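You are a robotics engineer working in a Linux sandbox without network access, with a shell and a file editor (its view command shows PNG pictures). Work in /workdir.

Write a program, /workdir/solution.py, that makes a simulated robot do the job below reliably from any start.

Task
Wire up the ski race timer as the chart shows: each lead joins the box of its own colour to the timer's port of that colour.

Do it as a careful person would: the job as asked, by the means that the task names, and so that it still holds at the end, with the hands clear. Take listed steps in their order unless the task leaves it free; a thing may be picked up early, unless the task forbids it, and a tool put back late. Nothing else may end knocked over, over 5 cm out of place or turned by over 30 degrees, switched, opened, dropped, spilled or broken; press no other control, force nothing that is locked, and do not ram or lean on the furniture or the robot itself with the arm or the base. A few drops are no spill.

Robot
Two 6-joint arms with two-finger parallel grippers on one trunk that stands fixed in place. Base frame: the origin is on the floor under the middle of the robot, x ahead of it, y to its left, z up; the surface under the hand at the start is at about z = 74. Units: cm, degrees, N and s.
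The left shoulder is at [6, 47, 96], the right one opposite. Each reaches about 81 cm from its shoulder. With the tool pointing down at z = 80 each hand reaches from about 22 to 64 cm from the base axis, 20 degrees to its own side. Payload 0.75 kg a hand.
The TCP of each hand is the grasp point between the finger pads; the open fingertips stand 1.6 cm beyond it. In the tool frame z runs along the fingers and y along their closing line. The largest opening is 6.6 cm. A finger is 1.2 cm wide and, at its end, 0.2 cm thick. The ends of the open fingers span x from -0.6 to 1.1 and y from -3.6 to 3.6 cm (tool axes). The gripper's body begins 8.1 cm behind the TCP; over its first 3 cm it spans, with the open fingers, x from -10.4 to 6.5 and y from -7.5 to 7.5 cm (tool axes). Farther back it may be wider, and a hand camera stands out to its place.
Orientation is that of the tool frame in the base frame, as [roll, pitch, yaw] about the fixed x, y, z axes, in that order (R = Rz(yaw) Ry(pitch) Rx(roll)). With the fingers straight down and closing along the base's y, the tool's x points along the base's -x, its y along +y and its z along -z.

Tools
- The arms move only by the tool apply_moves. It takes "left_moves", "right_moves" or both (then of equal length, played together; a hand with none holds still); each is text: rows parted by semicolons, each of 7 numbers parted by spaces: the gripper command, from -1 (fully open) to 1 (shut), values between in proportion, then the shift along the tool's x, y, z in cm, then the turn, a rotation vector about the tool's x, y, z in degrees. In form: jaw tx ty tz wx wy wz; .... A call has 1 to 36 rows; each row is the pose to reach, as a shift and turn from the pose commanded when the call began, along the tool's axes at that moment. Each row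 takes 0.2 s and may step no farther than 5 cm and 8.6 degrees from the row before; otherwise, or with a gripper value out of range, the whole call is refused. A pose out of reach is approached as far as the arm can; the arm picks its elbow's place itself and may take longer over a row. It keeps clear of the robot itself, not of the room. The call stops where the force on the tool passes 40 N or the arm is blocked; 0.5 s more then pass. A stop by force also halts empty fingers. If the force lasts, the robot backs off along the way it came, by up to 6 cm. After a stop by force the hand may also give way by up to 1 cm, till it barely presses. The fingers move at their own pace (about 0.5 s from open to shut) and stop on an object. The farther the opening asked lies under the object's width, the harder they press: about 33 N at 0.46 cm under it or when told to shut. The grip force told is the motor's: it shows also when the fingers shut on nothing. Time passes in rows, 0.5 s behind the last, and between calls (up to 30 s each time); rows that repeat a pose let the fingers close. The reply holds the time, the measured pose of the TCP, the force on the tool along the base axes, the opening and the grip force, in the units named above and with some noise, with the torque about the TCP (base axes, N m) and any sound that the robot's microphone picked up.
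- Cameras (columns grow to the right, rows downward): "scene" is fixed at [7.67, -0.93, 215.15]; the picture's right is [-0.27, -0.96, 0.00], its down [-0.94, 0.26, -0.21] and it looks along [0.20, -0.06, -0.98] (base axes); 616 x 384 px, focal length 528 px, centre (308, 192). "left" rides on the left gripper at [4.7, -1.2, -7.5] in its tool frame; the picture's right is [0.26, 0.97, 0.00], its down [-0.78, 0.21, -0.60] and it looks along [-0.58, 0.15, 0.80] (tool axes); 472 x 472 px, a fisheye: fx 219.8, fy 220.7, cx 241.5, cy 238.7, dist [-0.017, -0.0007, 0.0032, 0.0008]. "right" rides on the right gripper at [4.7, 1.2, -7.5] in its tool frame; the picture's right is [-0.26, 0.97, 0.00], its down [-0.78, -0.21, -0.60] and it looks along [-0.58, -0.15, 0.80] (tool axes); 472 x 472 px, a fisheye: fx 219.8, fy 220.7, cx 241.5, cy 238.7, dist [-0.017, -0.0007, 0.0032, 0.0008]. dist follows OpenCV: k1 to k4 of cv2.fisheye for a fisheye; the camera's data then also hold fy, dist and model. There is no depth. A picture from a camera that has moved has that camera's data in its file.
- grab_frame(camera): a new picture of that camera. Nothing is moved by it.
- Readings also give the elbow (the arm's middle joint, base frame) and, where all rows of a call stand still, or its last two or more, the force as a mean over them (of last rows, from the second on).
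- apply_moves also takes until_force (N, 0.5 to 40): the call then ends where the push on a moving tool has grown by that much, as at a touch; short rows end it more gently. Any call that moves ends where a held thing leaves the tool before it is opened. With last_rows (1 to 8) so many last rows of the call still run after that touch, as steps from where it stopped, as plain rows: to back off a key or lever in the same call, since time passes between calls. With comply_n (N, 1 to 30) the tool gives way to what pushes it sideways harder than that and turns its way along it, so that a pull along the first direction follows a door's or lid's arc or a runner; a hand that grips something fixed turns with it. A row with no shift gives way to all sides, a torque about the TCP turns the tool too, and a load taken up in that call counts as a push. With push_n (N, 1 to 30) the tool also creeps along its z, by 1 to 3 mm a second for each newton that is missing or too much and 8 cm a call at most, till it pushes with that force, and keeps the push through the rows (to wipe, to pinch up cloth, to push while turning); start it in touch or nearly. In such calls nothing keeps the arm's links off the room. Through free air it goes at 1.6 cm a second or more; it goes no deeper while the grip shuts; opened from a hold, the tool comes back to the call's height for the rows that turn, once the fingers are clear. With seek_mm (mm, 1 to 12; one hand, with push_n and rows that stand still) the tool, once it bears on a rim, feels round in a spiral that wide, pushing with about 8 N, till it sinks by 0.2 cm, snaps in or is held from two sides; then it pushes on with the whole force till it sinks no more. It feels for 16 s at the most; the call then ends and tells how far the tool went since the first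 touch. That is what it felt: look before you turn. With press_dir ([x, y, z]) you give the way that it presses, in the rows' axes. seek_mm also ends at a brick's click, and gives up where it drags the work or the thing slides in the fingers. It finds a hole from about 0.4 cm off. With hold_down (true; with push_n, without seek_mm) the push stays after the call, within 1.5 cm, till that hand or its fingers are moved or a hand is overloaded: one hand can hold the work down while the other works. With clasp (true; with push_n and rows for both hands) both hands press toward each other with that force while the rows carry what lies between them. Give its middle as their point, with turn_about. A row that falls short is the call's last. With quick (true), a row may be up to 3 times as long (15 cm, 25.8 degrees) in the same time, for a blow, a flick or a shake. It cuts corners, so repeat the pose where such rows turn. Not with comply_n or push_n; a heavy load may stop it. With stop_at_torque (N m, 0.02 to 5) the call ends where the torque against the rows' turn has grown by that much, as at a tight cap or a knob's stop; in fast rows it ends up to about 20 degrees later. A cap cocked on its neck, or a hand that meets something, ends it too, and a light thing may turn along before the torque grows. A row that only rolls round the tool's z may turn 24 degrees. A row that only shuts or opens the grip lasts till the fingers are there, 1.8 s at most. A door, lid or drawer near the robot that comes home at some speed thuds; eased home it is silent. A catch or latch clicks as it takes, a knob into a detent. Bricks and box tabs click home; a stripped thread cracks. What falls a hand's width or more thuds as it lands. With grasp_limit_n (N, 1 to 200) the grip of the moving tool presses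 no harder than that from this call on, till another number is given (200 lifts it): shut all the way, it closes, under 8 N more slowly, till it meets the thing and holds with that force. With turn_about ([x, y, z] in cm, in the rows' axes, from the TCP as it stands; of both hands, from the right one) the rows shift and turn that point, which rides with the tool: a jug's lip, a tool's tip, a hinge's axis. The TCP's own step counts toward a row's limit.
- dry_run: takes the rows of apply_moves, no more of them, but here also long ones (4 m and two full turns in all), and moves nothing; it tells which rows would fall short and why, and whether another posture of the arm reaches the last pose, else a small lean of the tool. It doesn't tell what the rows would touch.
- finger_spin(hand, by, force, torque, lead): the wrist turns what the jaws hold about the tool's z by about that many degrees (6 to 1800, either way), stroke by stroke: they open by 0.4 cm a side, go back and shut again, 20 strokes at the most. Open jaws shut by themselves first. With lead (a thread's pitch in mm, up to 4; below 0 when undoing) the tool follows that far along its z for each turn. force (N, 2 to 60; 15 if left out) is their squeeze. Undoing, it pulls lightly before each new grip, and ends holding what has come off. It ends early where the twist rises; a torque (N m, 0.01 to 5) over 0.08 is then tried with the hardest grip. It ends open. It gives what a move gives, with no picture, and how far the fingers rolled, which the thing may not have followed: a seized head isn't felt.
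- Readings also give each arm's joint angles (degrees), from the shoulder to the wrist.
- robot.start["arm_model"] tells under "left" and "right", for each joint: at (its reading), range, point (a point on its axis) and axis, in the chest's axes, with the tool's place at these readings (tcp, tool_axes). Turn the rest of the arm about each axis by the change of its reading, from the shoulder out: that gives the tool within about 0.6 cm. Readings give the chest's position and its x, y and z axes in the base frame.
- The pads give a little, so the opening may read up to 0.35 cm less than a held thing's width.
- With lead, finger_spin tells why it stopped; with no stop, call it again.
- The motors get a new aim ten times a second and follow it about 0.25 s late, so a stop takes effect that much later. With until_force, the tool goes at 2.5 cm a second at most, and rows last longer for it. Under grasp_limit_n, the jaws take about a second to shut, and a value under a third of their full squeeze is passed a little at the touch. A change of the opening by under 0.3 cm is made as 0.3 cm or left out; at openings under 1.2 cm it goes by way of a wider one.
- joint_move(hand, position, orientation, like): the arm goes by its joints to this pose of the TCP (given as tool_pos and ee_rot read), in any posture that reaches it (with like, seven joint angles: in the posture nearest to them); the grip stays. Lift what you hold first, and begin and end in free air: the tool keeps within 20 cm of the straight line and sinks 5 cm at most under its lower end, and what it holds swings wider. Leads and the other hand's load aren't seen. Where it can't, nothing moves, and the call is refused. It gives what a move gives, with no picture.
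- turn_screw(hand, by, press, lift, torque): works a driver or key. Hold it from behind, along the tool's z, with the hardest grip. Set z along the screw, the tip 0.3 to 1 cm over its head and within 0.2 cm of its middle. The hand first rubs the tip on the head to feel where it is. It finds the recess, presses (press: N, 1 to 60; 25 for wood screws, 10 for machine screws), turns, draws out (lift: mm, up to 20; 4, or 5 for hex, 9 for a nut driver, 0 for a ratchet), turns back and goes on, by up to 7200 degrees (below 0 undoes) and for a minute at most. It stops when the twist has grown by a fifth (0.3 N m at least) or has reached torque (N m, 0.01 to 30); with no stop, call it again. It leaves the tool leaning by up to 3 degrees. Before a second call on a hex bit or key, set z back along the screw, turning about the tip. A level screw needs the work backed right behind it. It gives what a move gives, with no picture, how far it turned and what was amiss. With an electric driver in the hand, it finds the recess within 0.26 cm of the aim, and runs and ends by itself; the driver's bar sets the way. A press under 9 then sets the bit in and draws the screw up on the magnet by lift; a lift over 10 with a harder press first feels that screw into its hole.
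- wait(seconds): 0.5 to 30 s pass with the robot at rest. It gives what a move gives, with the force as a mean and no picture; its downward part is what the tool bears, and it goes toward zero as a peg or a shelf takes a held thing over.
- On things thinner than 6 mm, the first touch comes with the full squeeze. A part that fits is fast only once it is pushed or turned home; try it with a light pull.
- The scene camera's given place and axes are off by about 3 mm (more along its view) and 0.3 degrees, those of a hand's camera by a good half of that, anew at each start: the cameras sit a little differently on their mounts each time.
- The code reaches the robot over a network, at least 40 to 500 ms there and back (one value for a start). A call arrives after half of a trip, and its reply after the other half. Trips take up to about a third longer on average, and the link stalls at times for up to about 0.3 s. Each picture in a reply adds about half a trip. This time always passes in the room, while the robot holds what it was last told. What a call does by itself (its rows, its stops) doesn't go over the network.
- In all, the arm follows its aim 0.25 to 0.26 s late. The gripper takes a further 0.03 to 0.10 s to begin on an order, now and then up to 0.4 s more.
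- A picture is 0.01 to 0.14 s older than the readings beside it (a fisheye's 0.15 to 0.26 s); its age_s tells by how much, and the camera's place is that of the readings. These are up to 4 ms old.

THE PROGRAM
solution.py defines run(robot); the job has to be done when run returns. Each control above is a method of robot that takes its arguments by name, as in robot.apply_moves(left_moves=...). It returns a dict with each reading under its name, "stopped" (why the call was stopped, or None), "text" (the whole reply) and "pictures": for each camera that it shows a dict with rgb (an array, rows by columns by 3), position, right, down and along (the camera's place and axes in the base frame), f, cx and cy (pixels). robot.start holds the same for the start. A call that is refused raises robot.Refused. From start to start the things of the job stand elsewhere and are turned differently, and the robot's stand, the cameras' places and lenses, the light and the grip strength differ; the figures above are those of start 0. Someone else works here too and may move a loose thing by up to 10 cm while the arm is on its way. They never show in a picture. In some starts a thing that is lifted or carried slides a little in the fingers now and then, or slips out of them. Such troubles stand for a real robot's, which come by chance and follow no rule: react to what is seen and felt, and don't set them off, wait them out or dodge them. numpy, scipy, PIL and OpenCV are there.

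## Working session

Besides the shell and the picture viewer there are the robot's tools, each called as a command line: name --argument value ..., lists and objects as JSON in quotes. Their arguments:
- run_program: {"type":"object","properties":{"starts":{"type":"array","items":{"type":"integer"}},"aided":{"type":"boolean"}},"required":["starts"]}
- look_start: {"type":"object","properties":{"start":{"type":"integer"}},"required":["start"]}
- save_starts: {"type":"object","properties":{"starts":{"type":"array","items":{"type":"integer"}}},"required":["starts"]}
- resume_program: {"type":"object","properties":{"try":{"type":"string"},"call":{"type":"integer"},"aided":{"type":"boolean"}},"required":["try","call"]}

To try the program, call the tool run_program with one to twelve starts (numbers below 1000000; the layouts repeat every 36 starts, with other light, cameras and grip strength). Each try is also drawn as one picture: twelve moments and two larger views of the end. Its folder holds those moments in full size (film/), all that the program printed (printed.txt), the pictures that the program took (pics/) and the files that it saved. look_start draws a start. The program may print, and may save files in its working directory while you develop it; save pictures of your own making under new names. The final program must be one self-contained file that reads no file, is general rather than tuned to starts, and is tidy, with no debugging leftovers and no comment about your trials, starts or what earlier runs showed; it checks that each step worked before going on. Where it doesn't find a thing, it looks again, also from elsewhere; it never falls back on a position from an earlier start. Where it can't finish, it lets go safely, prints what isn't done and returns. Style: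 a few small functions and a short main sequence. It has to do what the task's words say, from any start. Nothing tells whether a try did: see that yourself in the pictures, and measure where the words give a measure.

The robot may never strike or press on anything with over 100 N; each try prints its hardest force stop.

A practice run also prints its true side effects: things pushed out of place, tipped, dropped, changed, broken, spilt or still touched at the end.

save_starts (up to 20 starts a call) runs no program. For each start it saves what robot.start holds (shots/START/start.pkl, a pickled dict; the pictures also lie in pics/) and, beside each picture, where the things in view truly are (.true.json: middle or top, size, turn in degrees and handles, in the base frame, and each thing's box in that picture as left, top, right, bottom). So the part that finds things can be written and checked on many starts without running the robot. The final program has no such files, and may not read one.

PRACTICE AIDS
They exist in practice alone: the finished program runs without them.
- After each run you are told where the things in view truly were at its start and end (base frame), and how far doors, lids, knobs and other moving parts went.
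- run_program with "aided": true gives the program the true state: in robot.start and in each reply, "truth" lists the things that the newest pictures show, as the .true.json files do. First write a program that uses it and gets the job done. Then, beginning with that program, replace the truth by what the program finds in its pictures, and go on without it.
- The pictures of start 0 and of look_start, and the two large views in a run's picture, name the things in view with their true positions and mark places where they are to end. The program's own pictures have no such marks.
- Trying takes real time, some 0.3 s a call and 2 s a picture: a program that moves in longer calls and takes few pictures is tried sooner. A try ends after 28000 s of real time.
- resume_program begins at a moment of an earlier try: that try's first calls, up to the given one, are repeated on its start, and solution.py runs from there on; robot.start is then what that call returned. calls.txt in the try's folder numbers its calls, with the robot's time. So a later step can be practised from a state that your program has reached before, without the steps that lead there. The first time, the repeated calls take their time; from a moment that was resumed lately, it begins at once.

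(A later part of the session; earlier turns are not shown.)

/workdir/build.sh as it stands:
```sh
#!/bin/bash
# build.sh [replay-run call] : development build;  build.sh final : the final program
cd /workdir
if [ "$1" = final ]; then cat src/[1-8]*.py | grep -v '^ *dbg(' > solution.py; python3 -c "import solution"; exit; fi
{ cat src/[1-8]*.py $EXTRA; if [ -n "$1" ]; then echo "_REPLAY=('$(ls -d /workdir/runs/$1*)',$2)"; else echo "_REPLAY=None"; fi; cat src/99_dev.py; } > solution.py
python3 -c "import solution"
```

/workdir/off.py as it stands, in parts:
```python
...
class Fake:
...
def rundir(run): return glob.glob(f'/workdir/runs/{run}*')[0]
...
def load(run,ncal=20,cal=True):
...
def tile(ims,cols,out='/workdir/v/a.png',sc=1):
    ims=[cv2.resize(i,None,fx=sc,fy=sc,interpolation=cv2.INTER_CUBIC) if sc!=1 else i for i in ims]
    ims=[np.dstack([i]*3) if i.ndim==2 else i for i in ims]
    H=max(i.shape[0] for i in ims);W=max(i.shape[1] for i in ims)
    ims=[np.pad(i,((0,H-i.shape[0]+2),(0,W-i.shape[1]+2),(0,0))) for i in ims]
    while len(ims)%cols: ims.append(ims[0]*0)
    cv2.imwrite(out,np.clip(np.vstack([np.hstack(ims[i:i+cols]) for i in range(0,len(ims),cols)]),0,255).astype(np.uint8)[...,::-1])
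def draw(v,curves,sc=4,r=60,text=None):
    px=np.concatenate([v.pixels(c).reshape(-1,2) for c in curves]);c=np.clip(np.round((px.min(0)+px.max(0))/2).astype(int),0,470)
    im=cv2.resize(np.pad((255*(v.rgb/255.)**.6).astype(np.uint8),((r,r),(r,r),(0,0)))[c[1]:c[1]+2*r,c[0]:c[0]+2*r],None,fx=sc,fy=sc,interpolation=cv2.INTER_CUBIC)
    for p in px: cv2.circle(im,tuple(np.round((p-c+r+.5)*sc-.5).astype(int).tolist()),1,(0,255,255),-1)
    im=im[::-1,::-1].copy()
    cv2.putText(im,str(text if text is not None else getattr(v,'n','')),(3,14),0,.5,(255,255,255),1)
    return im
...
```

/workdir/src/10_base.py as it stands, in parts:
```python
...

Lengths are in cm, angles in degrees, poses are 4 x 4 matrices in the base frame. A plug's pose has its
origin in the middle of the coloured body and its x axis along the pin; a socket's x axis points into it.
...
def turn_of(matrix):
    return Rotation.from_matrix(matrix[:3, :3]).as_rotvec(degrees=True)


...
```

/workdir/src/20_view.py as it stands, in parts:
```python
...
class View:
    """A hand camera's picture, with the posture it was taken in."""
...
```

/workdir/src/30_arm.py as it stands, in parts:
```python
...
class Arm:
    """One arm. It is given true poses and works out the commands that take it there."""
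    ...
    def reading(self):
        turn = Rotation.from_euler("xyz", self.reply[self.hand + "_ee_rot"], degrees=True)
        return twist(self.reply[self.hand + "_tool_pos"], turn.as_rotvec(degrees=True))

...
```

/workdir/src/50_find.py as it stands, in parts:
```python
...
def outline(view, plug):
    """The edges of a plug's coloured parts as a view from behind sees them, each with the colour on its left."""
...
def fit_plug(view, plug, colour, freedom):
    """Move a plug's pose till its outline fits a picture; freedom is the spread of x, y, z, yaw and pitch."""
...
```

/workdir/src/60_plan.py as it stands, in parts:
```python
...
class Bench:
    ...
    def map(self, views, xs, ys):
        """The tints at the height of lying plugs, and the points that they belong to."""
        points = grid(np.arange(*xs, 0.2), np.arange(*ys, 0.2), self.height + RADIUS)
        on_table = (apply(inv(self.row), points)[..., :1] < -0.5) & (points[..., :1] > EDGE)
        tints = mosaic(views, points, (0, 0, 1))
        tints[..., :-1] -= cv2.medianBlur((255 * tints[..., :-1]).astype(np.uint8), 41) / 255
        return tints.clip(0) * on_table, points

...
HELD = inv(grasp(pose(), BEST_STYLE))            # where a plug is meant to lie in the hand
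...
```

```bash
cd /workdir; sed -i '1i\\' src/60_plan.py; head -4 src/60_plan.py; python3 - <<'E'
def sub(f,a,b):
    s=open('src/'+f).read(); assert s.count(a)==1,(f,a,s.count(a)); open('src/'+f,'w').write(s.replace(a,b))
sub('10_base.py','''Lengths are in cm,''','''The hand cameras first calibrate the arms and find the eight sockets. For each socket a plug of its colour is
then found on the table, laid handier if need be, picked up, felt into the hole, pushed home and looked at.

Lengths are in cm,''')
E
./build.sh final; head -12 solution.py; tail -100 solution.py; md5sum solution.py; cp solution.py old/final1.py
```

```text
# ---------------------------------------------------------------- planning

"""Wire up the ski race timer: each lead joins the box of its colour to the timer's port of that colour.

The hand cameras first calibrate the arms and find the eight sockets. For each socket a plug of its colour is
then found on the table, laid handier if need be, picked up, felt into the hole, pushed home and looked at.

Lengths are in cm, angles in degrees, poses are 4 x 4 matrices in the base frame. A plug's pose has its
origin in the middle of the coloured body and its x axis along the pin; a socket's x axis points into it.
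"""
import collections
import contextlib
import functools
import itertools
        if height < 12:
            back = arm.pose() @ twist((0, 0, -5 if height > 3 else 0))
            arm.move(back, raised(back, 15 - (back[2, 3] - bench.height)), learn=False)
    with contextlib.suppress(Trouble):
        park(arm)


# ---------------------------------------------------------------- the job

# The yellow and blue leads, which lie in front, are tied to the timer before any lead is swept across the table.
ORDER = (("yellow", "port"), ("blue", "port"), ("blue", "box"), ("yellow", "box"),
         ("green", "port"), ("green", "box"), ("red", "port"), ("red", "box"))


def transfer(arm, bench, key, colour, plug, style, spot):
    """Pick up a plug, and plug it in or lay it on a spot; if that fails, put it back."""
    wary = Covered not in bench.missed(colour, plug)
    plug = look_closely(arm, bench, colour, plug, style)
    with or_lay_down(arm, bench, grasp(plug, style)):
        pick(arm, bench, plug, style, wary)
        if spot is None:
            plug_in(arm, bench, key)
        else:
            lay_down(arm, bench, grasp(spot, style))
            bench.laid.append((colour, spot))


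def take_step(bench, key, arm, colour, plug, style, spot, cord):
    try:
        if cord is None:
            transfer(arm, bench, key, colour, plug, style, spot)
        else:
            bench.misses += [(colour, cord, Trouble), (colour, plug, Trouble)]
            tug(arm, bench, colour, plug, style, spot, cord)
    except Trouble as trouble:
        if cord is None:
            bench.misses.append((colour, plug, type(trouble)))
        raise
    finally:
        withdraw(arm, bench)


def connect(arms, bench, key):
    """Get a loose plug of its colour into a socket."""
    failures = 0
    for _ in range(12):
        if key in bench.filled or failures > 6:
            return
        try:
            look_around(arms, bench, failures)
            step = plan(bench, arms, key)
            take_step(bench, key, *step)
        except Trouble as trouble:
            print(f"Not yet in the {key[0]} {key[1]}: {trouble}.")
            failures += 1


def inspect(arms, bench, key):
    """Look whether a plug is still home; if it is not, push it home or lay it down before its socket."""
    arm = able(arms, bench.sockets[key])[0]
    socket = rolled(arm, bench.sockets[key])
    over, spot = offered(socket, HELD, PIN) @ twist((0, 0, -7)), bench.lying(bench.front - 15, socket[1, 3], 0)
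    with contextlib.suppress(Trouble), or_lay_down(arm, bench, grasp(spot, BEST_STYLE)):
        arm.move(raised(over, 6), over)
        secure(arm, bench, key, socket, bench.filled[key])
    withdraw(arm, bench)


def explore(arms):
    """Calibrate the arms and find the sockets, looking again if that does not work."""
    for attempt in range(3):
        try:
            for arm in arms:
                park(arm)
            views = survey(arms[0], attempt) + survey(arms[1], attempt)
            calibrate(arms, views)
            bench = Bench(find_sockets(views))
            if not all(able(arms, socket) for socket in bench.sockets.values()):
                raise Trouble("a socket seems to be out of reach")
            return bench
        except Trouble as trouble:
            print(f"Looking again, as {trouble}.")
    return None


def run(robot):
    arms = [Arm(robot, "left"), Arm(robot, "right")]
    bench = explore(arms)
    if bench is None:
        print("No lead is plugged in: the sockets were not found.")
        return
    for _ in range(3):
        for key in ORDER:
            connect(arms, bench, key)
        for key in list(bench.filled):
            inspect(arms, bench, key)
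        undone = [" ".join(key) for key in ORDER if not bench.filled.get(key)]
        if not undone:
            break
    print("Not plugged in fully: " + ", ".join(undone) + "." if undone else "All four leads are plugged in.")
07b09d39da7cd9002a50ec9363ea395d  solution.py
```

run_program --starts '[42,43,44,45,46,47,48,49,50,51,52,53]' --aided false

```text
start 42: the program ran to its end; ended at 1382 s after 626 calls; force stops 7, the hardest at 40 N; side effects: none; picture: runs/034_start42/film.png
truly, at the start (base frame, cm): green lead middle [42.9, -24.7, 74.3]; green jack plug middle [35.8, -9.2, 74.7], turned 16.0 degrees; green jack plug middle [40.5, -7.8, 74.7], turned 16.0 degrees; red lead middle [45.5, 19.2, 76.8]; red jack plug middle [38.3, 5.1, 74.7], turned 152.0 degrees; red jack plug middle [42.6, 2.8, 74.7], turned 152.0 degrees; yellow lead middle [24.6, -14.7, 74.3]; yellow jack plug middle [25.8, 2.3, 74.7], turned 168.0 degrees; yellow jack plug middle [30.5, 1.3, 74.7], turned 168.0 degrees; blue lead middle [32.3, 34.2, 74.3]; blue jack plug middle [24.7, 18.9, 74.7], turned -18.0 degrees; blue jack plug middle [29.3, 17.4, 74.7], turned -18.0 degrees
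truly, at the end (base frame, cm): green lead middle [35.6, 27.0, 75.7]; green jack plug middle [48.5, 12.8, 78.5], turned 89.0 degrees; green jack plug middle [48.5, 41.0, 78.5], turned 90.0 degrees; red lead middle [35.9, 1.7, 75.6]; red jack plug middle [48.5, -16.0, 78.5], turned -92.0 degrees; red jack plug middle [48.5, 7.6, 78.5], turned 90.0 degrees; yellow lead middle [36.9, 13.7, 75.7]; yellow jack plug middle [48.5, 2.4, 78.5], turned 88.0 degrees; yellow jack plug middle [48.5, 26.5, 78.5], turned 89.0 degrees; blue lead middle [34.3, -17.4, 75.3]; blue jack plug middle [48.5, -32.0, 78.5], turned 90.0 degrees; blue jack plug middle [48.5, -2.8, 78.5], turned 87.0 degrees
All four leads are plugged in.

start 43: the program ran to its end; ended at 1176 s after 626 calls; force stops 15, the hardest at 40 N; side effects: none; picture: runs/034_start43/film.png
truly, at the start (base frame, cm): green lead middle [42.4, -35.0, 74.3]; green jack plug middle [41.2, -18.7, 74.7], turned 8.0 degrees; green jack plug middle [46.1, -18.1, 74.7], turned 8.0 degrees; red lead middle [39.0, 27.9, 74.3]; red jack plug middle [36.7, 11.1, 74.7], turned -180.0 degrees; red jack plug middle [41.5, 11.1, 74.7], turned 0.0 degrees; yellow lead middle [37.8, -19.0, 74.3]; yellow jack plug middle [32.2, -4.2, 74.7], turned -150.0 degrees; yellow jack plug middle [36.4, -1.8, 74.7], turned -150.0 degrees; blue lead middle [27.9, 35.7, 74.3]; blue jack plug middle [26.9, 18.7, 74.7], turned 5.0 degrees; blue jack plug middle [31.7, 19.1, 74.7], turned 5.0 degrees
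truly, at the end (base frame, cm): green lead middle [42.9, 27.2, 76.8]; green jack plug middle [48.5, 7.8, 78.5], turned 90.0 degrees; green jack plug middle [48.5, 36.0, 78.5], turned 90.0 degrees; red lead middle [36.5, -2.7, 75.9]; red jack plug middle [48.5, -21.0, 78.5], turned -92.0 degrees; red jack plug middle [48.5, 2.6, 78.5], turned -90.0 degrees; yellow lead middle [37.3, 5.3, 76.1]; yellow jack plug middle [48.5, -2.6, 78.5], turned 89.0 degrees; yellow jack plug middle [48.5, 21.5, 78.5], turned 90.0 degrees; blue lead middle [36.4, -22.6, 75.7]; blue jack plug middle [48.5, -7.8, 78.5], turned 91.0 degrees; blue jack plug middle [48.5, -37.0, 78.5], turned 90.0 degrees
All four leads are plugged in.

start 44: the program ran to its end; ended at 1652 s after 857 calls; force stops 15, the hardest at 40 N; side effects: none; picture: runs/034_start44/film.png
truly, at the start (base frame, cm): green lead middle [44.9, -19.0, 74.3]; green jack plug middle [37.7, -4.8, 74.7], turned 35.0 degrees; green jack plug middle [41.7, -2.0, 74.7], turned 35.0 degrees; red lead middle [33.7, 29.7, 74.4]; red jack plug middle [40.8, 13.3, 74.7], turned -152.0 degrees; red jack plug middle [44.2, 17.6, 74.7], turned 21.0 degrees; yellow lead middle [22.3, -17.9, 73.5]; yellow jack plug middle [25.1, -1.1, 74.7], turned -22.0 degrees; yellow jack plug middle [29.6, -2.9, 74.7], turned -22.0 degrees; blue lead middle [32.0, 25.0, 74.4]; blue jack plug middle [30.1, 8.2, 74.7], turned -8.0 degrees; blue jack plug middle [34.2, 8.2, 74.7], turned 1.0 degrees
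truly, at the end (base frame, cm): green lead middle [37.4, 16.5, 75.9]; green jack plug middle [48.5, 7.8, 78.5], turned 91.0 degrees; green jack plug middle [48.5, 36.0, 78.5], turned 90.0 degrees; red lead middle [35.3, -9.1, 76.0]; red jack plug middle [48.5, 2.6, 78.5], turned -91.0 degrees; red jack plug middle [48.5, -21.0, 78.5], turned -91.0 degrees; yellow lead middle [36.6, 9.0, 77.1]; yellow jack plug middle [48.5, -2.6, 78.5], turned -90.0 degrees; yellow jack plug middle [48.5, 21.5, 78.5], turned 89.0 degrees; blue lead middle [36.5, -22.8, 75.5]; blue jack plug middle [48.5, -7.8, 78.5], turned 91.0 degrees; blue jack plug middle [48.5, -37.0, 78.5], turned 90.0 degrees
Not yet in the blue box: the plug lies badly in the hand.
Not yet in the yellow box: the right hand holds no plug.
Not yet in the yellow box: the right arm did not get to its goal.
Not yet in the green port: the right hand holds no plug.
Not yet in the green box: the green plug is not where it was seen.
Not yet in the green box: the green plug is not where it was seen.
Not yet in the green box: the left arm did not get to its goal.
Not yet in the red port: a cord is caught with the plug.
Not yet in the red box: the left arm did not get to its goal.
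Not yet in the red box: the left arm did not get to its goal.
All four leads are plugged in.

start 45: the program ran to its end; ended at 1615 s after 822 calls; force stops 10, the hardest at 40 N; side effects: none; picture: runs/034_start45/film.png
truly, at the start (base frame, cm): green lead middle [45.0, -16.8, 74.3]; green jack plug middle [38.3, -2.0, 74.7], turned 29.0 degrees; green jack plug middle [42.6, 0.3, 74.7], turned 29.0 degrees; red lead middle [43.6, 33.2, 74.3]; red jack plug middle [41.7, 17.1, 74.7], turned 169.0 degrees; red jack plug middle [46.5, 16.2, 74.7], turned -11.0 degrees; yellow lead middle [20.0, -31.0, 71.3]; yellow jack plug middle [25.3, -15.5, 74.8], turned -34.0 degrees; yellow jack plug middle [29.5, -18.3, 74.7], turned -34.0 degrees; blue lead middle [24.1, 32.0, 74.3]; blue jack plug middle [25.5, 15.0, 74.7], turned -167.0 degrees; blue jack plug middle [30.2, 16.1, 74.7], turned -167.0 degrees; wiring chart middle [71.7, -3.7, 87.3], turned -84.0 degrees
truly, at the end (base frame, cm): green lead middle [42.1, 15.7, 77.8]; green jack plug middle [48.5, 36.0, 78.5], turned 92.0 degrees; green jack plug middle [48.5, 7.8, 78.5], turned 89.0 degrees; red lead middle [35.0, -9.0, 75.9]; red jack plug middle [48.5, 2.6, 78.5], turned 78.0 degrees; red jack plug middle [48.5, -21.0, 78.5], turned 90.0 degrees; yellow lead middle [40.6, 14.5, 77.9]; yellow jack plug middle [48.5, -2.6, 78.5], turned -90.0 degrees; yellow jack plug middle [48.5, 21.5, 78.5], turned -90.0 degrees; blue lead middle [43.3, -13.3, 77.5]; blue jack plug middle [48.5, -7.8, 78.5], turned 90.0 degrees; blue jack plug middle [48.5, -37.0, 78.5], turned 90.0 degrees
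Not yet in the green box: the plug lies badly in the hand.
Not yet in the red box: the right hand holds no plug.
All four leads are plugged in.

start 46: the program ran to its end; ended at 1576 s after 758 calls; force stops 10, the hardest at 44 N; side effects: none; picture: runs/034_start46/film.png
truly, at the start (base frame, cm): green lead middle [42.6, -31.7, 74.3]; green jack plug middle [37.2, -16.4, 74.7], turned 23.0 degrees; green jack plug middle [41.7, -14.4, 74.7], turned 23.0 degrees; red lead middle [36.9, 21.0, 74.4]; red jack plug middle [39.5, 4.2, 74.7], turned 6.0 degrees; red jack plug middle [44.3, 5.8, 74.7], turned 20.0 degrees; yellow lead middle [29.7, -17.6, 74.3]; yellow jack plug middle [28.9, -0.6, 74.7], turned 174.0 degrees; yellow jack plug middle [33.7, -1.1, 74.7], turned 174.0 degrees; blue lead middle [29.5, 29.8, 74.4]; blue jack plug middle [24.0, 13.6, 74.7], turned 170.0 degrees; blue jack plug middle [28.8, 12.8, 74.7], turned 169.0 degrees
truly, at the end (base frame, cm): green lead middle [42.7, 13.4, 78.1]; green jack plug middle [48.5, 36.0, 78.5], turned 92.0 degrees; green jack plug middle [48.5, 7.8, 78.5], turned 89.0 degrees; red lead middle [40.8, -10.3, 76.1]; red jack plug middle [48.5, -21.0, 78.5], turned -90.0 degrees; red jack plug middle [48.5, 2.6, 78.5], turned 90.0 degrees; yellow lead middle [38.4, 1.6, 76.4]; yellow jack plug middle [48.5, -2.6, 78.5], turned 89.0 degrees; yellow jack plug middle [48.5, 21.5, 78.5], turned 89.0 degrees; blue lead middle [40.8, -16.2, 77.1]; blue jack plug middle [48.5, -7.8, 78.5], turned 90.0 degrees; blue jack plug middle [48.5, -37.0, 78.5], turned 90.0 degrees
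Not yet in the green box: the right arm did not get to its goal.
Not yet in the green box: a cord is caught with the plug.
Not yet in the green box: the plug lies badly in the hand.
Not yet in the red box: the right arm did not get to its goal.
All four leads are plugged in.

start 47: the program ran to its end; ended at 1445 s after 774 calls; force stops 12, the hardest at 40 N; side effects: none; picture: runs/034_start47/film.png
truly, at the start (base frame, cm): green lead middle [47.5, -34.0, 74.3]; green jack plug middle [42.2, -18.2, 74.7], turned 17.0 degrees; green jack plug middle [46.9, -16.8, 74.7], turned 17.0 degrees; red lead middle [49.0, 22.2, 74.3]; red jack plug middle [44.4, 5.9, 74.7], turned 172.0 degrees; red jack plug middle [49.2, 5.2, 74.7], turned -7.0 degrees; yellow lead middle [38.3, -38.7, 74.3]; yellow jack plug middle [32.8, -22.6, 74.7], turned -169.0 degrees; yellow jack plug middle [37.5, -21.7, 74.7], turned -169.0 degrees; blue lead middle [29.0, 19.8, 74.2]; blue jack plug middle [33.3, 3.3, 74.7], turned -157.0 degrees; blue jack plug middle [37.7, 5.2, 74.7], turned -157.0 degrees
truly, at the end (base frame, cm): green lead middle [42.2, 8.8, 76.1]; green jack plug middle [53.4, -2.2, 78.5], turned -89.0 degrees; green jack plug middle [53.5, 26.0, 78.5], turned -89.0 degrees; red lead middle [42.6, -17.5, 76.3]; red jack plug middle [53.5, -7.4, 78.5], turned 91.0 degrees; red jack plug middle [53.5, -31.0, 78.5], turned 90.0 degrees; yellow lead middle [40.4, -0.8, 76.4]; yellow jack plug middle [53.5, -12.6, 78.5], turned -88.0 degrees; yellow jack plug middle [53.5, 11.5, 78.5], turned 89.0 degrees; blue lead middle [40.8, -32.3, 75.7]; blue jack plug middle [53.5, -17.8, 78.5], turned -90.0 degrees; blue jack plug middle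 [53.5, -47.0, 78.5], turned 91.0 degrees
Not yet in the red box: the red cord is not where it was seen.
All four leads are plugged in.

start 48: the program ran to its end; ended at 1307 s after 726 calls; force stops 12, the hardest at 40 N; side effects: none; picture: runs/034_start48/film.png
truly, at the start (base frame, cm): green lead middle [47.6, -31.4, 74.3]; green jack plug middle [43.3, -15.6, 74.7], turned 18.0 degrees; green jack plug middle [47.9, -14.1, 74.7], turned 18.0 degrees; red lead middle [48.3, 27.8, 74.3]; red jack plug middle [46.1, 11.7, 74.7], turned 168.0 degrees; red jack plug middle [50.9, 10.7, 74.7], turned -12.0 degrees; yellow lead middle [37.7, -19.2, 74.3]; yellow jack plug middle [43.2, -3.1, 74.7], turned 153.0 degrees; yellow jack plug middle [47.5, -5.3, 74.7], turned 153.0 degrees; blue lead middle [33.6, 23.2, 74.3]; blue jack plug middle [29.2, 6.7, 74.7], turned -7.0 degrees; blue jack plug middle [34.0, 6.1, 74.7], turned -7.0 degrees
truly, at the end (base frame, cm): green lead middle [41.3, 21.9, 76.2]; green jack plug middle [53.5, 7.8, 78.5], turned 89.0 degrees; green jack plug middle [53.5, 36.0, 78.5], turned 90.0 degrees; red lead middle [39.6, -5.0, 75.4]; red jack plug middle [53.5, -21.0, 78.5], turned 93.0 degrees; red jack plug middle [53.5, 2.6, 78.5], turned 90.0 degrees; yellow lead middle [40.3, 3.9, 75.7]; yellow jack plug middle [53.5, 21.5, 78.5], turned -88.0 degrees; yellow jack plug middle [53.5, -2.6, 78.5], turned -88.0 degrees; blue lead middle [40.8, -22.0, 75.6]; blue jack plug middle [53.5, -7.8, 78.5], turned -90.0 degrees; blue jack plug middle [53.5, -37.0, 78.5], turned 90.0 degrees
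Not yet in the blue port: the plug is held down.
Not yet in the blue port: the plug lies badly in the hand.
All four leads are plugged in.

start 49: the program ran to its end; ended at 2814 s after 1530 calls; force stops 43, the hardest at 40 N; side effects: none; picture: runs/034_start49/film.png
truly, at the start (base frame, cm): green lead middle [46.2, -10.0, 74.3]; green jack plug middle [44.3, 6.9, 74.7], turned -2.0 degrees; green jack plug middle [49.2, 6.8, 74.7], turned -2.0 degrees; red lead middle [40.8, 36.2, 74.3]; red jack plug middle [40.5, 19.2, 74.7], turned -173.0 degrees; red jack plug middle [45.3, 19.8, 74.7], turned 7.0 degrees; yellow lead middle [27.7, -7.6, 73.8]; yellow jack plug middle [31.2, 9.1, 74.7], turned -22.0 degrees; yellow jack plug middle [35.7, 7.3, 74.7], turned -22.0 degrees; blue lead middle [29.9, 41.8, 74.3]; blue jack plug middle [30.4, 24.8, 74.7], turned 10.0 degrees; blue jack plug middle [35.1, 25.6, 74.7], turned 10.0 degrees
truly, at the end (base frame, cm): green lead middle [46.0, 28.3, 77.4]; green jack plug middle [53.5, 46.0, 78.5], turned 90.0 degrees; green jack plug middle [53.5, 17.8, 78.5], turned 89.0 degrees; red lead middle [40.4, 0.0, 75.4]; red jack plug middle [53.5, 12.6, 78.5], turned 92.0 degrees; red jack plug middle [53.5, -11.0, 78.5], turned -90.0 degrees; yellow lead middle [44.4, 16.2, 77.0]; yellow jack plug middle [53.5, 7.4, 78.5], turned -90.0 degrees; yellow jack plug middle [53.5, 31.5, 78.5], turned 88.0 degrees; blue lead middle [42.3, -7.8, 76.2]; blue jack plug middle [53.5, 2.2, 78.5], turned 90.0 degrees; blue jack plug middle [53.5, -27.0, 78.5], turned 90.0 degrees
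Not yet in the green box: the plug lies badly in the hand.
Not yet in the red box: the left arm did not get to its goal.
Not yet in the red box: the left arm did not get to its goal.
Not yet in the red box: the left arm did not get to its goal.
Not yet in the red box: the red plug is not where it was seen.
Not yet in the red box: the left hand holds no plug.
Not yet in the red box: the red plug is not where it was seen.
Not yet in the red box: the left hand holds no plug.
Not yet in the red box: the red plug is not where it was seen.
Not yet in the red box: the left arm did not get to its goal.
Not yet in the red box: the right hand holds no plug.
Not yet in the red box: the plug lies badly in the hand.
Not yet in the red box: the plug lies badly in the hand.
Not yet in the red box: the plug lies badly in the hand.
Not yet in the red box: the plug lies badly in the hand.
Not yet in the red box: the plug lies badly in the hand.
Not yet in the red box: the plug lies badly in the hand.
Not yet in the red box: the plug lies badly in the hand.
Not yet in the red box: the plug lies badly in the hand.
Not yet in the red box: the plug lies badly in the hand.
All four leads are plugged in.

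start 50: the program ran to its end; ended at 1237 s after 635 calls; force stops 7, the hardest at 40 N; side effects: none; picture: runs/034_start50/film.png
truly, at the start (base frame, cm): green lead middle [43.6, -20.1, 74.3]; green jack plug middle [36.4, -5.4, 74.7], turned 27.0 degrees; green jack plug middle [40.7, -3.2, 74.7], turned 27.0 degrees; red lead middle [44.4, 25.5, 74.3]; red jack plug middle [39.2, 10.0, 74.7], turned 160.0 degrees; red jack plug middle [43.9, 8.3, 74.7], turned -20.0 degrees; yellow lead middle [31.3, -10.8, 74.3]; yellow jack plug middle [25.0, 5.1, 74.7], turned -167.0 degrees; yellow jack plug middle [29.7, 6.2, 74.7], turned -167.0 degrees; blue lead middle [31.8, 36.4, 74.3]; blue jack plug middle [25.9, 20.5, 74.7], turned -12.0 degrees; blue jack plug middle [30.6, 19.4, 74.7], turned -12.0 degrees
truly, at the end (base frame, cm): green lead middle [36.6, 31.4, 75.5]; green jack plug middle [48.5, 17.8, 78.5], turned 89.0 degrees; green jack plug middle [48.5, 46.0, 78.5], turned 90.0 degrees; red lead middle [34.1, 3.8, 75.8]; red jack plug middle [48.5, -11.0, 78.5], turned -90.0 degrees; red jack plug middle [48.5, 12.6, 78.5], turned 90.0 degrees; yellow lead middle [35.7, 20.0, 75.3]; yellow jack plug middle [48.5, 7.4, 78.5], turned 88.0 degrees; yellow jack plug middle [48.5, 31.5, 78.5], turned 90.0 degrees; blue lead middle [35.4, -11.9, 76.1]; blue jack plug middle [48.5, 2.2, 78.5], turned 91.0 degrees; blue jack plug middle [48.5, -27.0, 78.5], turned -91.0 degrees
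Not yet in the green port: a cord is caught with the plug.
All four leads are plugged in.

start 51: the program ran to its end; ended at 1041 s after 568 calls; force stops 11, the hardest at 40 N; side effects: none; picture: runs/034_start51/film.png
truly, at the start (base frame, cm): green lead middle [48.3, -35.4, 74.3]; green jack plug middle [43.7, -19.8, 74.8], turned 22.0 degrees; green jack plug middle [48.2, -18.1, 74.7], turned 21.0 degrees; red lead middle [41.1, 16.9, 74.3]; red jack plug middle [40.4, -0.2, 74.7], turned -174.0 degrees; red jack plug middle [45.2, 0.3, 74.7], turned 6.0 degrees; yellow lead middle [37.3, -26.8, 74.3]; yellow jack plug middle [38.4, -10.5, 74.7], turned -180.0 degrees; yellow jack plug middle [43.1, -10.5, 74.7], turned -180.0 degrees; blue lead middle [29.2, 8.2, 74.3]; blue jack plug middle [29.3, -8.9, 74.7], turned 8.0 degrees; blue jack plug middle [34.0, -8.2, 74.7], turned -172.0 degrees
truly, at the end (base frame, cm): green lead middle [46.1, 14.8, 75.8]; green jack plug middle [53.5, 26.0, 78.5], turned 89.0 degrees; green jack plug middle [53.5, -2.2, 78.5], turned 89.0 degrees; red lead middle [40.3, -18.7, 75.8]; red jack plug middle [53.5, -7.4, 78.5], turned -90.0 degrees; red jack plug middle [53.5, -31.0, 78.5], turned 90.0 degrees; yellow lead middle [39.9, -0.3, 75.7]; yellow jack plug middle [53.5, -12.6, 78.5], turned 88.0 degrees; yellow jack plug middle [53.5, 11.5, 78.5], turned 89.0 degrees; blue lead middle [41.0, -32.6, 75.6]; blue jack plug middle [53.5, -17.8, 78.5], turned 91.0 degrees; blue jack plug middle [53.5, -47.0, 78.5], turned 90.0 degrees
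All four leads are plugged in.

start 52: the program ran to its end; ended at 1253 s after 629 calls; force stops 6, the hardest at 40 N; side effects: none; picture: runs/034_start52/film.png
truly, at the start (base frame, cm): green lead middle [37.6, -24.8, 74.3]; green jack plug middle [40.0, -7.9, 74.7], turned -15.0 degrees; green jack plug middle [44.7, -9.3, 74.7], turned -16.0 degrees; red lead middle [39.4, 22.6, 74.3]; red jack plug middle [35.9, 5.9, 74.7], turned 178.0 degrees; red jack plug middle [40.8, 5.5, 74.7], turned -3.0 degrees; yellow lead middle [30.9, -33.0, 74.4]; yellow jack plug middle [26.0, -16.4, 74.7], turned -167.0 degrees; yellow jack plug middle [30.9, -16.3, 74.7], turned 3.0 degrees; blue lead middle [34.7, 29.5, 74.4]; blue jack plug middle [27.4, 14.5, 74.7], turned 164.0 degrees; blue jack plug middle [29.4, 13.4, 74.7], turned 161.0 degrees
truly, at the end (base frame, cm): green lead middle [41.2, 14.0, 77.9]; green jack plug middle [48.5, 36.0, 78.5], turned -89.0 degrees; green jack plug middle [48.5, 7.8, 78.5], turned 89.0 degrees; red lead middle [40.5, -0.5, 77.5]; red jack plug middle [48.5, -21.0, 78.5], turned -90.0 degrees; red jack plug middle [48.5, 2.6, 78.5], turned -90.0 degrees; yellow lead middle [37.5, 3.6, 76.1]; yellow jack plug middle [48.5, -2.6, 78.5], turned 88.0 degrees; yellow jack plug middle [48.5, 21.5, 78.5], turned -88.0 degrees; blue lead middle [39.3, -16.0, 75.6]; blue jack plug middle [48.5, -7.8, 78.5], turned 92.0 degrees; blue jack plug middle [48.5, -37.0, 78.5], turned 90.0 degrees
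Not yet in the green port: a cord is caught with the plug.
Not yet in the green box: a cord is caught with the plug.
Not yet in the red box: the left arm did not get to its goal.
All four leads are plugged in.

start 53: the program ran to its end; ended at 1279 s after 631 calls; force stops 6, the hardest at 40 N; side effects: none; picture: runs/034_start53/film.png
truly, at the start (base frame, cm): green lead middle [43.9, -19.3, 74.4]; green jack plug middle [38.9, -3.6, 74.7], turned 16.0 degrees; green jack plug middle [43.6, -2.3, 74.7], turned 15.0 degrees; red lead middle [37.5, 23.9, 74.3]; red jack plug middle [35.3, 7.1, 74.8], turned -4.0 degrees; red jack plug middle [40.3, 7.0, 74.7], turned 2.0 degrees; yellow lead middle [39.3, -24.1, 74.3]; yellow jack plug middle [28.7, -10.8, 74.7], turned -150.0 degrees; yellow jack plug middle [32.8, -8.4, 74.7], turned -150.0 degrees; blue lead middle [31.2, 27.0, 74.3]; blue jack plug middle [24.7, 11.2, 74.7], turned -14.0 degrees; blue jack plug middle [29.2, 10.2, 74.7], turned 171.0 degrees; wiring chart middle [70.9, 10.4, 87.3], turned -75.0 degrees
truly, at the end (base frame, cm): green lead middle [43.2, 25.1, 76.6]; green jack plug middle [48.5, 36.0, 78.5], turned 90.0 degrees; green jack plug middle [48.5, 7.8, 78.5], turned 89.0 degrees; red lead middle [35.0, -9.4, 75.9]; red jack plug middle [48.5, 2.6, 78.5], turned 91.0 degrees; red jack plug middle [48.5, -21.0, 78.5], turned 92.0 degrees; yellow lead middle [38.3, 14.2, 77.7]; yellow jack plug middle [48.5, -2.6, 78.5], turned -90.0 degrees; yellow jack plug middle [48.5, 21.5, 78.5], turned 90.0 degrees; blue lead middle [40.1, -24.1, 75.6]; blue jack plug middle [48.5, -7.8, 78.5], turned 91.0 degrees; blue jack plug middle [48.5, -37.0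, 78.5], turned 90.0 degrees
Not yet in the green box: the left arm did not get to its goal.
All four leads are plugged in.
```

```bash
cd /workdir; md5sum solution.py old/final1.py; ls runs/034_start49; sed -n 60,64p runs/034_start49/calls.txt | cut -c1-260; for d in runs/034_start*; do echo $d thud $(grep -c -i thud $d/calls.txt) pop $(grep -c -i 'pop' $d/calls.txt) left $(grep -c 'left the tool' $d/calls.txt); done; ls runs/034_start49/pics | wc -l; ls runs/034_start49/pics | tail -5
```

```text
07b09d39da7cd9002a50ec9363ea395d  solution.py
07b09d39da7cd9002a50ec9363ea395d  old/final1.py
calls.txt
film
film.png
pics
printed.txt
solution.py
60 123.5 s apply_moves
61 124.7 s apply_moves
62 125.6 s apply_moves
63 127.0 s apply_moves
64 128.6 s apply_moves
runs/034_start42 thud 0 pop 0 left 0
runs/034_start43 thud 0 pop 0 left 0
runs/034_start44 thud 0 pop 0 left 0
runs/034_start45 thud 0 pop 0 left 0
runs/034_start46 thud 0 pop 0 left 0
runs/034_start47 thud 0 pop 0 left 0
runs/034_start48 thud 0 pop 0 left 0
runs/034_start49 thud 0 pop 0 left 0
runs/034_start50 thud 0 pop 0 left 0
runs/034_start51 thud 0 pop 0 left 0
runs/034_start52 thud 0 pop 0 left 0
runs/034_start53 thud 0 pop 0 left 0
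568
982_right.png
984_right.json
984_right.png
987_left.json
987_left.png
```

View /workdir/runs/034_start49/film.png

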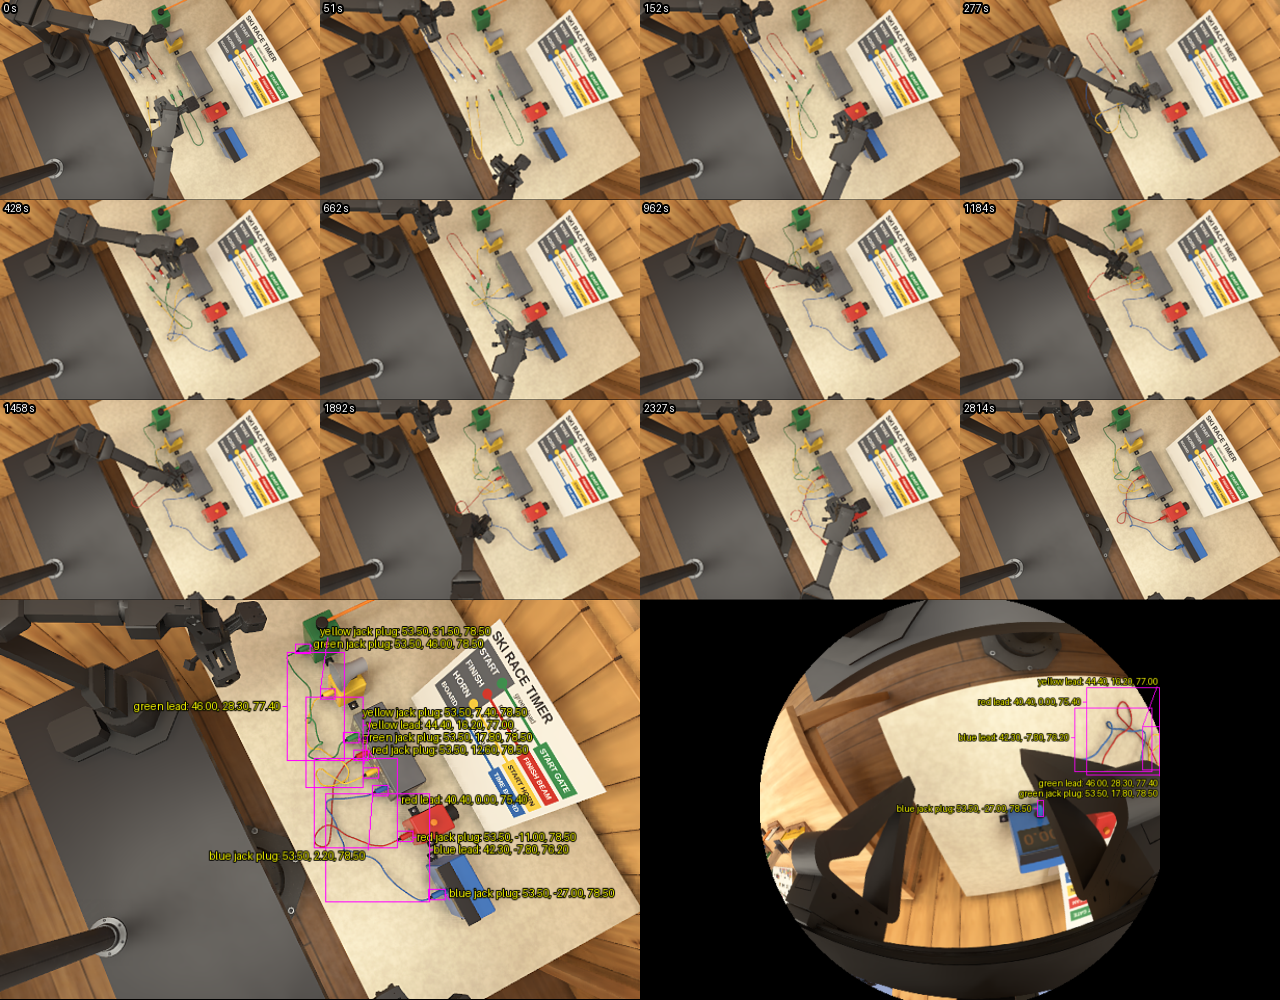

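```bash
cd /workdir; cat > w25.py <<'E'
import sys,glob,json,numpy as np,cv2,os
d=glob.glob('runs/'+sys.argv[1]+'*')[0]
rows=[]
for f in glob.glob(d+'/pics/*.json'):
    n,cam=os.path.basename(f)[:-5].split('_')[:2]
    if 'true' in f: continue
    j=json.load(open(f));rows.append((int(n),cam,np.round(j['position'],1).tolist(),np.round(j['along'],2).tolist()))
lo,hi=int(sys.argv[2]),int(sys.argv[3])
for r in sorted(rows):
    if lo<=r[0]<=hi and r[2][2]<100: print(*r,end=' | ')
E
cat $(ls runs/034_start49/pics/*.json | head -1) | head -c 600; echo; python3 w25.py 034_start49 600 1600
```

```text
{"position": [30.94, 20.6, 114.95], "right": [-0.2571, 0.9663, 0.0096], "down": [0.7803, 0.2018, 0.592], "along": [0.57, 0.1597, -0.806], "f": 219.8, "cx": 241.5, "cy": 238.7, "fy": 220.7, "dist": [-0.017, -0.0007, 0.0032, 0.0008], "model": "fisheye", "age_s": 0.2}
613 left [41.6, 12.1, 88.6] [0.83, 0.26, -0.5] | 634 left [40.7, 12.1, 88.2] [0.84, 0.25, -0.48] | 649 left [40.6, 25.7, 89.1] [0.54, -0.53, -0.65] | 677 left [39.8, 27.1, 87.4] [0.62, -0.67, -0.4] | 706 left [39.8, 24.2, 87.4] [0.62, -0.67, -0.4] | 735 left [21.6, 10.2, 91.8] [0.38, -0.06, -0.92] | 750 left [39.9, 24.6, 87.8] [0.62, -0.67, -0.4] | 772 left [22.7, 12.2, 91.6] [0.26, 0.31, -0.92] | 787 left [39.1, 23.1, 86.8] [0.9, -0.14, -0.41] | 799 left [41.2, 6.7, 89.7] [0.85, 0.22, -0.48] | 803 left [40.9, 1.7, 89.8] [0.85, 0.22, -0.49] | 807 right [40.6, -26.5, 90.0] [0.88, -0.19, -0.43] | 811 left [40.9, 30.9, 89.6] [0.86, 0.24, -0.46] | 816 left [40.7, 17.2, 89.8] [0.85, 0.23, -0.47] | 836 left [41.7, 17.2, 88.2] [0.84, 0.24, -0.49] | 840 left [40.8, 42.2, 88.8] [0.86, 0.35, -0.38] | 844 left [41.0, 12.0, 89.7] [0.85, 0.23, -0.47] | 865 left [41.5, 12.0, 88.0] [0.83, 0.25, -0.49] | 885 left [41.8, 12.3, 88.5] [0.84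, 0.25, -0.49] | 908 left [40.0, 12.1, 88.0] [0.85, 0.25, -0.47] | 922 right [28.8, 5.4, 87.3] [-0.61, 0.69, -0.38] | 936 left [39.0, 23.2, 86.2] [0.91, -0.24, -0.34] | 964 left [35.3, 16.5, 89.5] [0.43, 0.51, -0.74] | 987 left [31.9, 22.7, 89.7] [0.68, -0.05, -0.73] | 1014 right [27.8, 5.1, 86.8] [0.42, -0.79, -0.44] | 1038 left [28.0, 4.2, 87.4] [0.61, -0.65, -0.45] | 1065 right [29.6, -0.3, 86.4] [0.13, -0.89, -0.43] | 1077 right [35.5, -10.3, 86.4] [0.79, -0.18, -0.59] | 1095 right [30.0, -0.7, 86.7] [0.17, -0.9, -0.4] | 1108 right [35.2, -10.3, 86.1] [0.78, -0.19, -0.6] | 1127 left [27.9, -1.3, 87.0] [0.48, -0.76, -0.45] | 1153 right [34.5, -4.6, 86.4] [0.15, -0.9, -0.41] | 1166 right [35.4, -9.9, 86.4] [0.77, -0.19, -0.61] | 1185 right [34.2, -4.6, 86.3] [0.16, -0.9, -0.4] | 1197 right [35.4, -10.2, 86.3] [0.78, -0.18, -0.59] | 1205 left [40.8, 6.8, 89.6] [0.85, 0.22, -0.49] | 1209 left [40.9, 1.4, 89.7] [0.85, 0.21, -0.48] | 1214 right [40.5, -26.5, 89.1] [0.89, -0.19, -0.41] | 1218 left [40.8, 30.7, 89.7] [0.86, 0.24, -0.46] | 1222 left [40.8, 17.2, 89.6] [0.85, 0.24, -0.47] | 1226 left [40.5, 42.5, 88.7] [0.85, 0.36, -0.39] | 1230 left [41.0, 11.8, 89.5] [0.85, 0.23, -0.47] | 1246 left [41.5, 12.0, 88.1] [0.84, 0.25, -0.49] | 1260 left [32.5, -5.4, 87.2] [0.46, -0.77, -0.44] | 1288 right [35.0, -6.9, 88.3] [0.08, -0.73, -0.68] | 1317 right [37.4, -9.1, 85.9] [0.16, -0.91, -0.39] | 1329 right [35.6, -9.9, 86.0] [0.78, -0.19, -0.6] | 1349 right [38.8, -8.9, 85.7] [0.01, -0.93, -0.38] | 1361 right [35.5, -10.1, 86.0] [0.78, -0.18, -0.6] | 1380 right [38.9, -11.0, 88.2] [-0.03, -0.75, -0.66] | 1408 right [35.4, -10.4, 86.3] [-0.14, -0.91, -0.38] | 1421 right [35.6, -10.1, 86.0] [0.78, -0.19, -0.6] | 1440 right [34.9, -10.4, 86.2] [-0.15, -0.91, -0.38] | 1452 right [35.4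, -10.3, 85.9] [0.78, -0.19, -0.6] | 1471 right [34.5, -12.5, 88.1] [-0.15, -0.73, -0.67] | 1500 right [35.7, -15.8, 87.8] [-0.12, -0.91, -0.4] | 1512 right [35.8, -10.3, 87.4] [0.79, -0.18, -0.58] | 1530 right [35.3, -14.9, 86.9] [-0.15, -0.9, -0.4] | 1540 right [35.8, -9.9, 87.5] [0.8, -0.17, -0.58] | 1565 right [40.7, -10.0, 87.0] [0.93, -0.17, -0.32] | 1569 left [40.8, 6.7, 89.5] [0.84, 0.22, -0.49] | 1573 left [41.0, 1.7, 89.7] [0.85, 0.21, -0.49] | 1577 right [40.3, -26.1, 90.2] [0.89, -0.17, -0.41] | 1581 left [40.9, 31.4, 89.3] [0.85, 0.25, -0.46] | 1585 left [40.9, 17.2, 89.7] [0.85, 0.24, -0.47] | 1589 left [40.5, 42.5, 88.8] [0.85, 0.36, -0.37] | 1593 left [41.0, 11.7, 89.6] [0.85, 0.22, -0.48] | 1597 right [40.4, -9.7, 89.8] [0.9, -0.18, -0.41] | 
```

```bash
cd /workdir; cat > w26.py <<'E'
import sys,glob,numpy as np,cv2
d=glob.glob('runs/'+sys.argv[1]+'*')[0];ims=[]
for n in sys.argv[2].split(','):
    f=glob.glob(f'{d}/pics/{int(n):03d}_*.png')[0];im=cv2.imread(f)[::-1,::-1]
    im=(255*(im/255.)**.75).astype(np.uint8)[70:390,76:396].copy();cv2.putText(im,n,(5,20),0,.7,(255,255,255),2);ims.append(im)
while len(ims)%4: ims.append(ims[0]*0)
cv2.imwrite('v/a.png',np.vstack([np.hstack(ims[i:i+4]) for i in range(0,len(ims),4)]))
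E
python3 w26.py 034_start49 1065,1077,1153,1166,1317,1329,1408,1421,1500,1512,1530,1540
```

```text
(no output)
```

View /workdir/v/a.png

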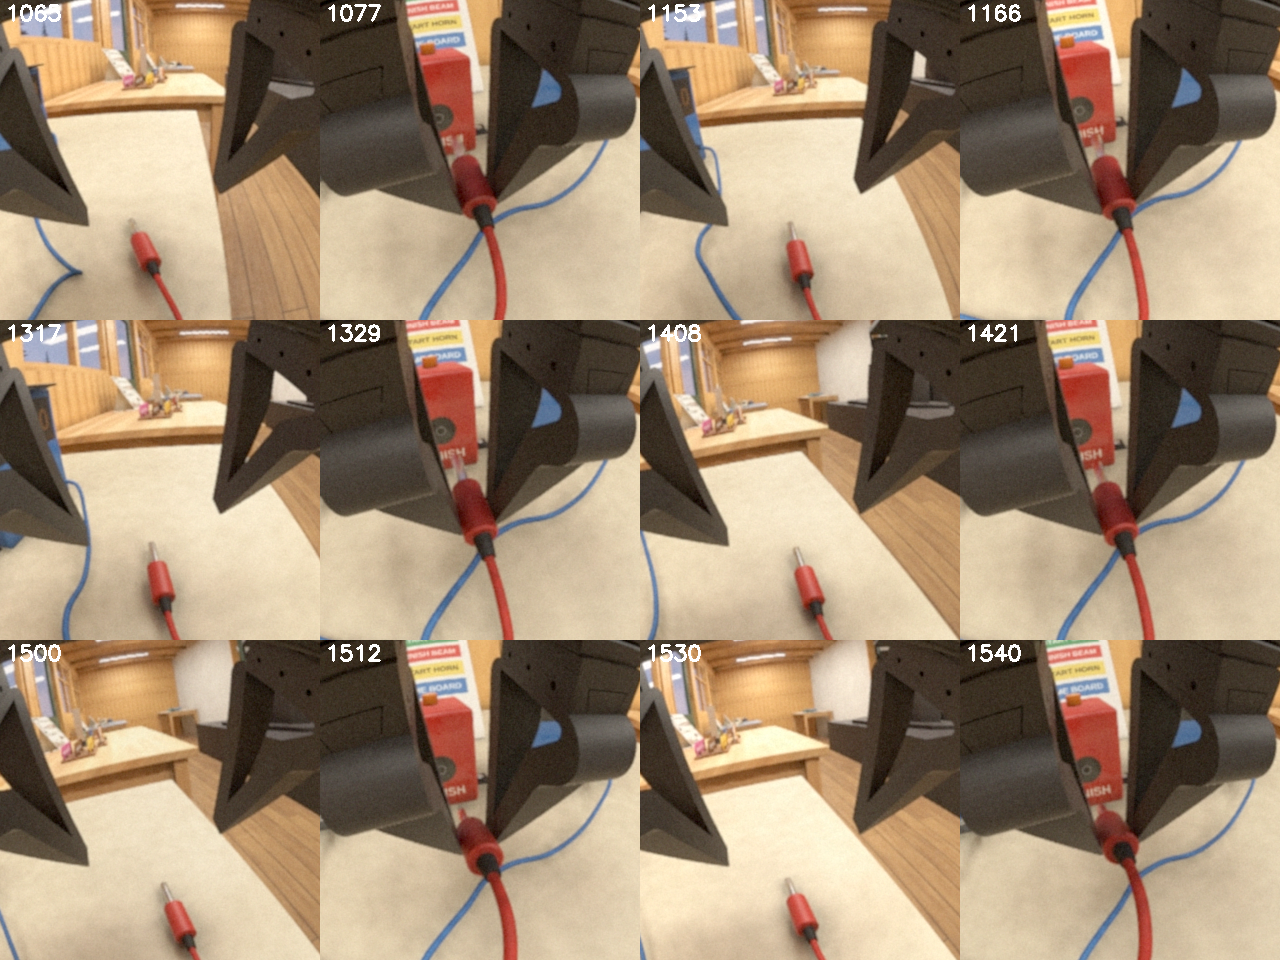

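```bash
cd /workdir; cat > w27.py <<'E'
from off import *
import json
st=pickle.load(open(glob.glob('/workdir/shots/*/start.pkl')[0],'rb'))
def toolview(run,n):
    f=glob.glob(f'{rundir(run)}/pics/{n:03d}_*.png')[0];j=json.load(open(f[:-4]+'.json'));hand=f.split('_')[-1][:-4]
    arm=Arm(Fake(st),hand);j['rgb']=cv2.imread(f)[...,::-1].copy();v=View(arm,j)
    mount=inv(arm.reading())@View(arm,st['pictures'][hand]).read
    v.tool=v.read@inv(mount);v.pose=v.read
    arm.white=np.median(v.rgb[100:160,180:300].reshape(-1,3),axis=0);return v
if __name__=='__main__':
    ims=[]
    for n in map(int,sys.argv[3].split(',')):
        v=toolview(sys.argv[1],n)
        plug,fit=fit_plug(v,v.tool@HELD,sys.argv[2],np.array([0.5,0.15,0.25,1.5,7]));slid=inv(v.tool@HELD)@plug
        print(n,round(fit,2),slid[:3,3],turn_of(slid),'tool',v.tool[:3,3],'lean',np.degrees(np.arcsin(v.tool[0,2])).round(1))
        ims.append(draw(v,[outline(v,plug)],sc=3,r=52,text=n))
    tile(ims,4)
E
python3 w27.py 034_start49 red 1077,1108,1166,1197,1329,1361,1421,1452,1512,1540; grep -h "measure" runs/033_start3[0-5]*/dbg.txt | awk '{print}' | sed 's/.*held \[[^]]*\] \[\([^]]*\)\].*/\1/' | awk '{printf "%.0f ",$2}'
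```

```text
1077 0.46 [0.17 0.03 0.1 ] [  0.08 -16.24   0.57] tool [ 42.28 -11.81  80.63] lean 17.6
1108 0.47 [ 0.07  0.03 -0.01] [  0.13 -16.9    0.85] tool [ 41.81 -11.95  80.25] lean 16.3
1166 0.48 [0.2  0.04 0.04] [  0.01 -18.7    0.07] tool [ 41.9  -11.46  80.43] lean 15.8
1197 0.48 [-0.25  0.05 -0.02] [  0.13 -17.23   0.83] tool [ 42.12 -11.73  80.45] lean 16.9
1329 0.5 [-0.08  0.04 -0.04] [ -0.02 -20.34  -0.13] tool [ 42.21 -11.49  80.16] lean 16.7
1361 0.49 [-0.23  0.05 -0.09] [  0.01 -20.1    0.06] tool [ 42.19 -11.72  80.12] lean 16.7
1421 0.49 [-0.13  0.04 -0.1 ] [  0.01 -14.87   0.09] tool [ 42.24 -11.75  80.23] lean 16.8
1452 0.5 [-0.46  0.04 -0.26] [ -0.01 -13.14  -0.09] tool [ 42.07 -11.92  80.01] lean 16.5
1512 0.47 [-0.81  0.05 -0.31] [ 0.    4.74 -0.06] tool [ 42.56 -11.8   81.71] lean 17.8
1540 0.45 [-0.22  0.04 -0.19] [ 0.01  5.42 -0.11] tool [ 42.55 -11.32  81.77] lean 18.0
-2 -3 -5 -6 -2 3 -3 470 493 -2 592 623 624 625 626 627 -3 -1 -1 248 -1 -2 -2 6 -2 636 637 6 5 -3 -1 -1 -1 0 2 -1 -1 81 -0 150 153 -2 -2 -2 -3 -5 560 587 615 644 698 -1 785 787 -3 99 -2 -4 246 -3 -11 -2 -5 4 589 593 616 618 619 620 621 643 644 645 646 647 648 649 681 4 -7 -9 60 170 6 -2 -5 -3 430 -2 486 487 488 490 500 514 516 517 -2 -3 676 677 680 705 2 2 815 816 819 
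```

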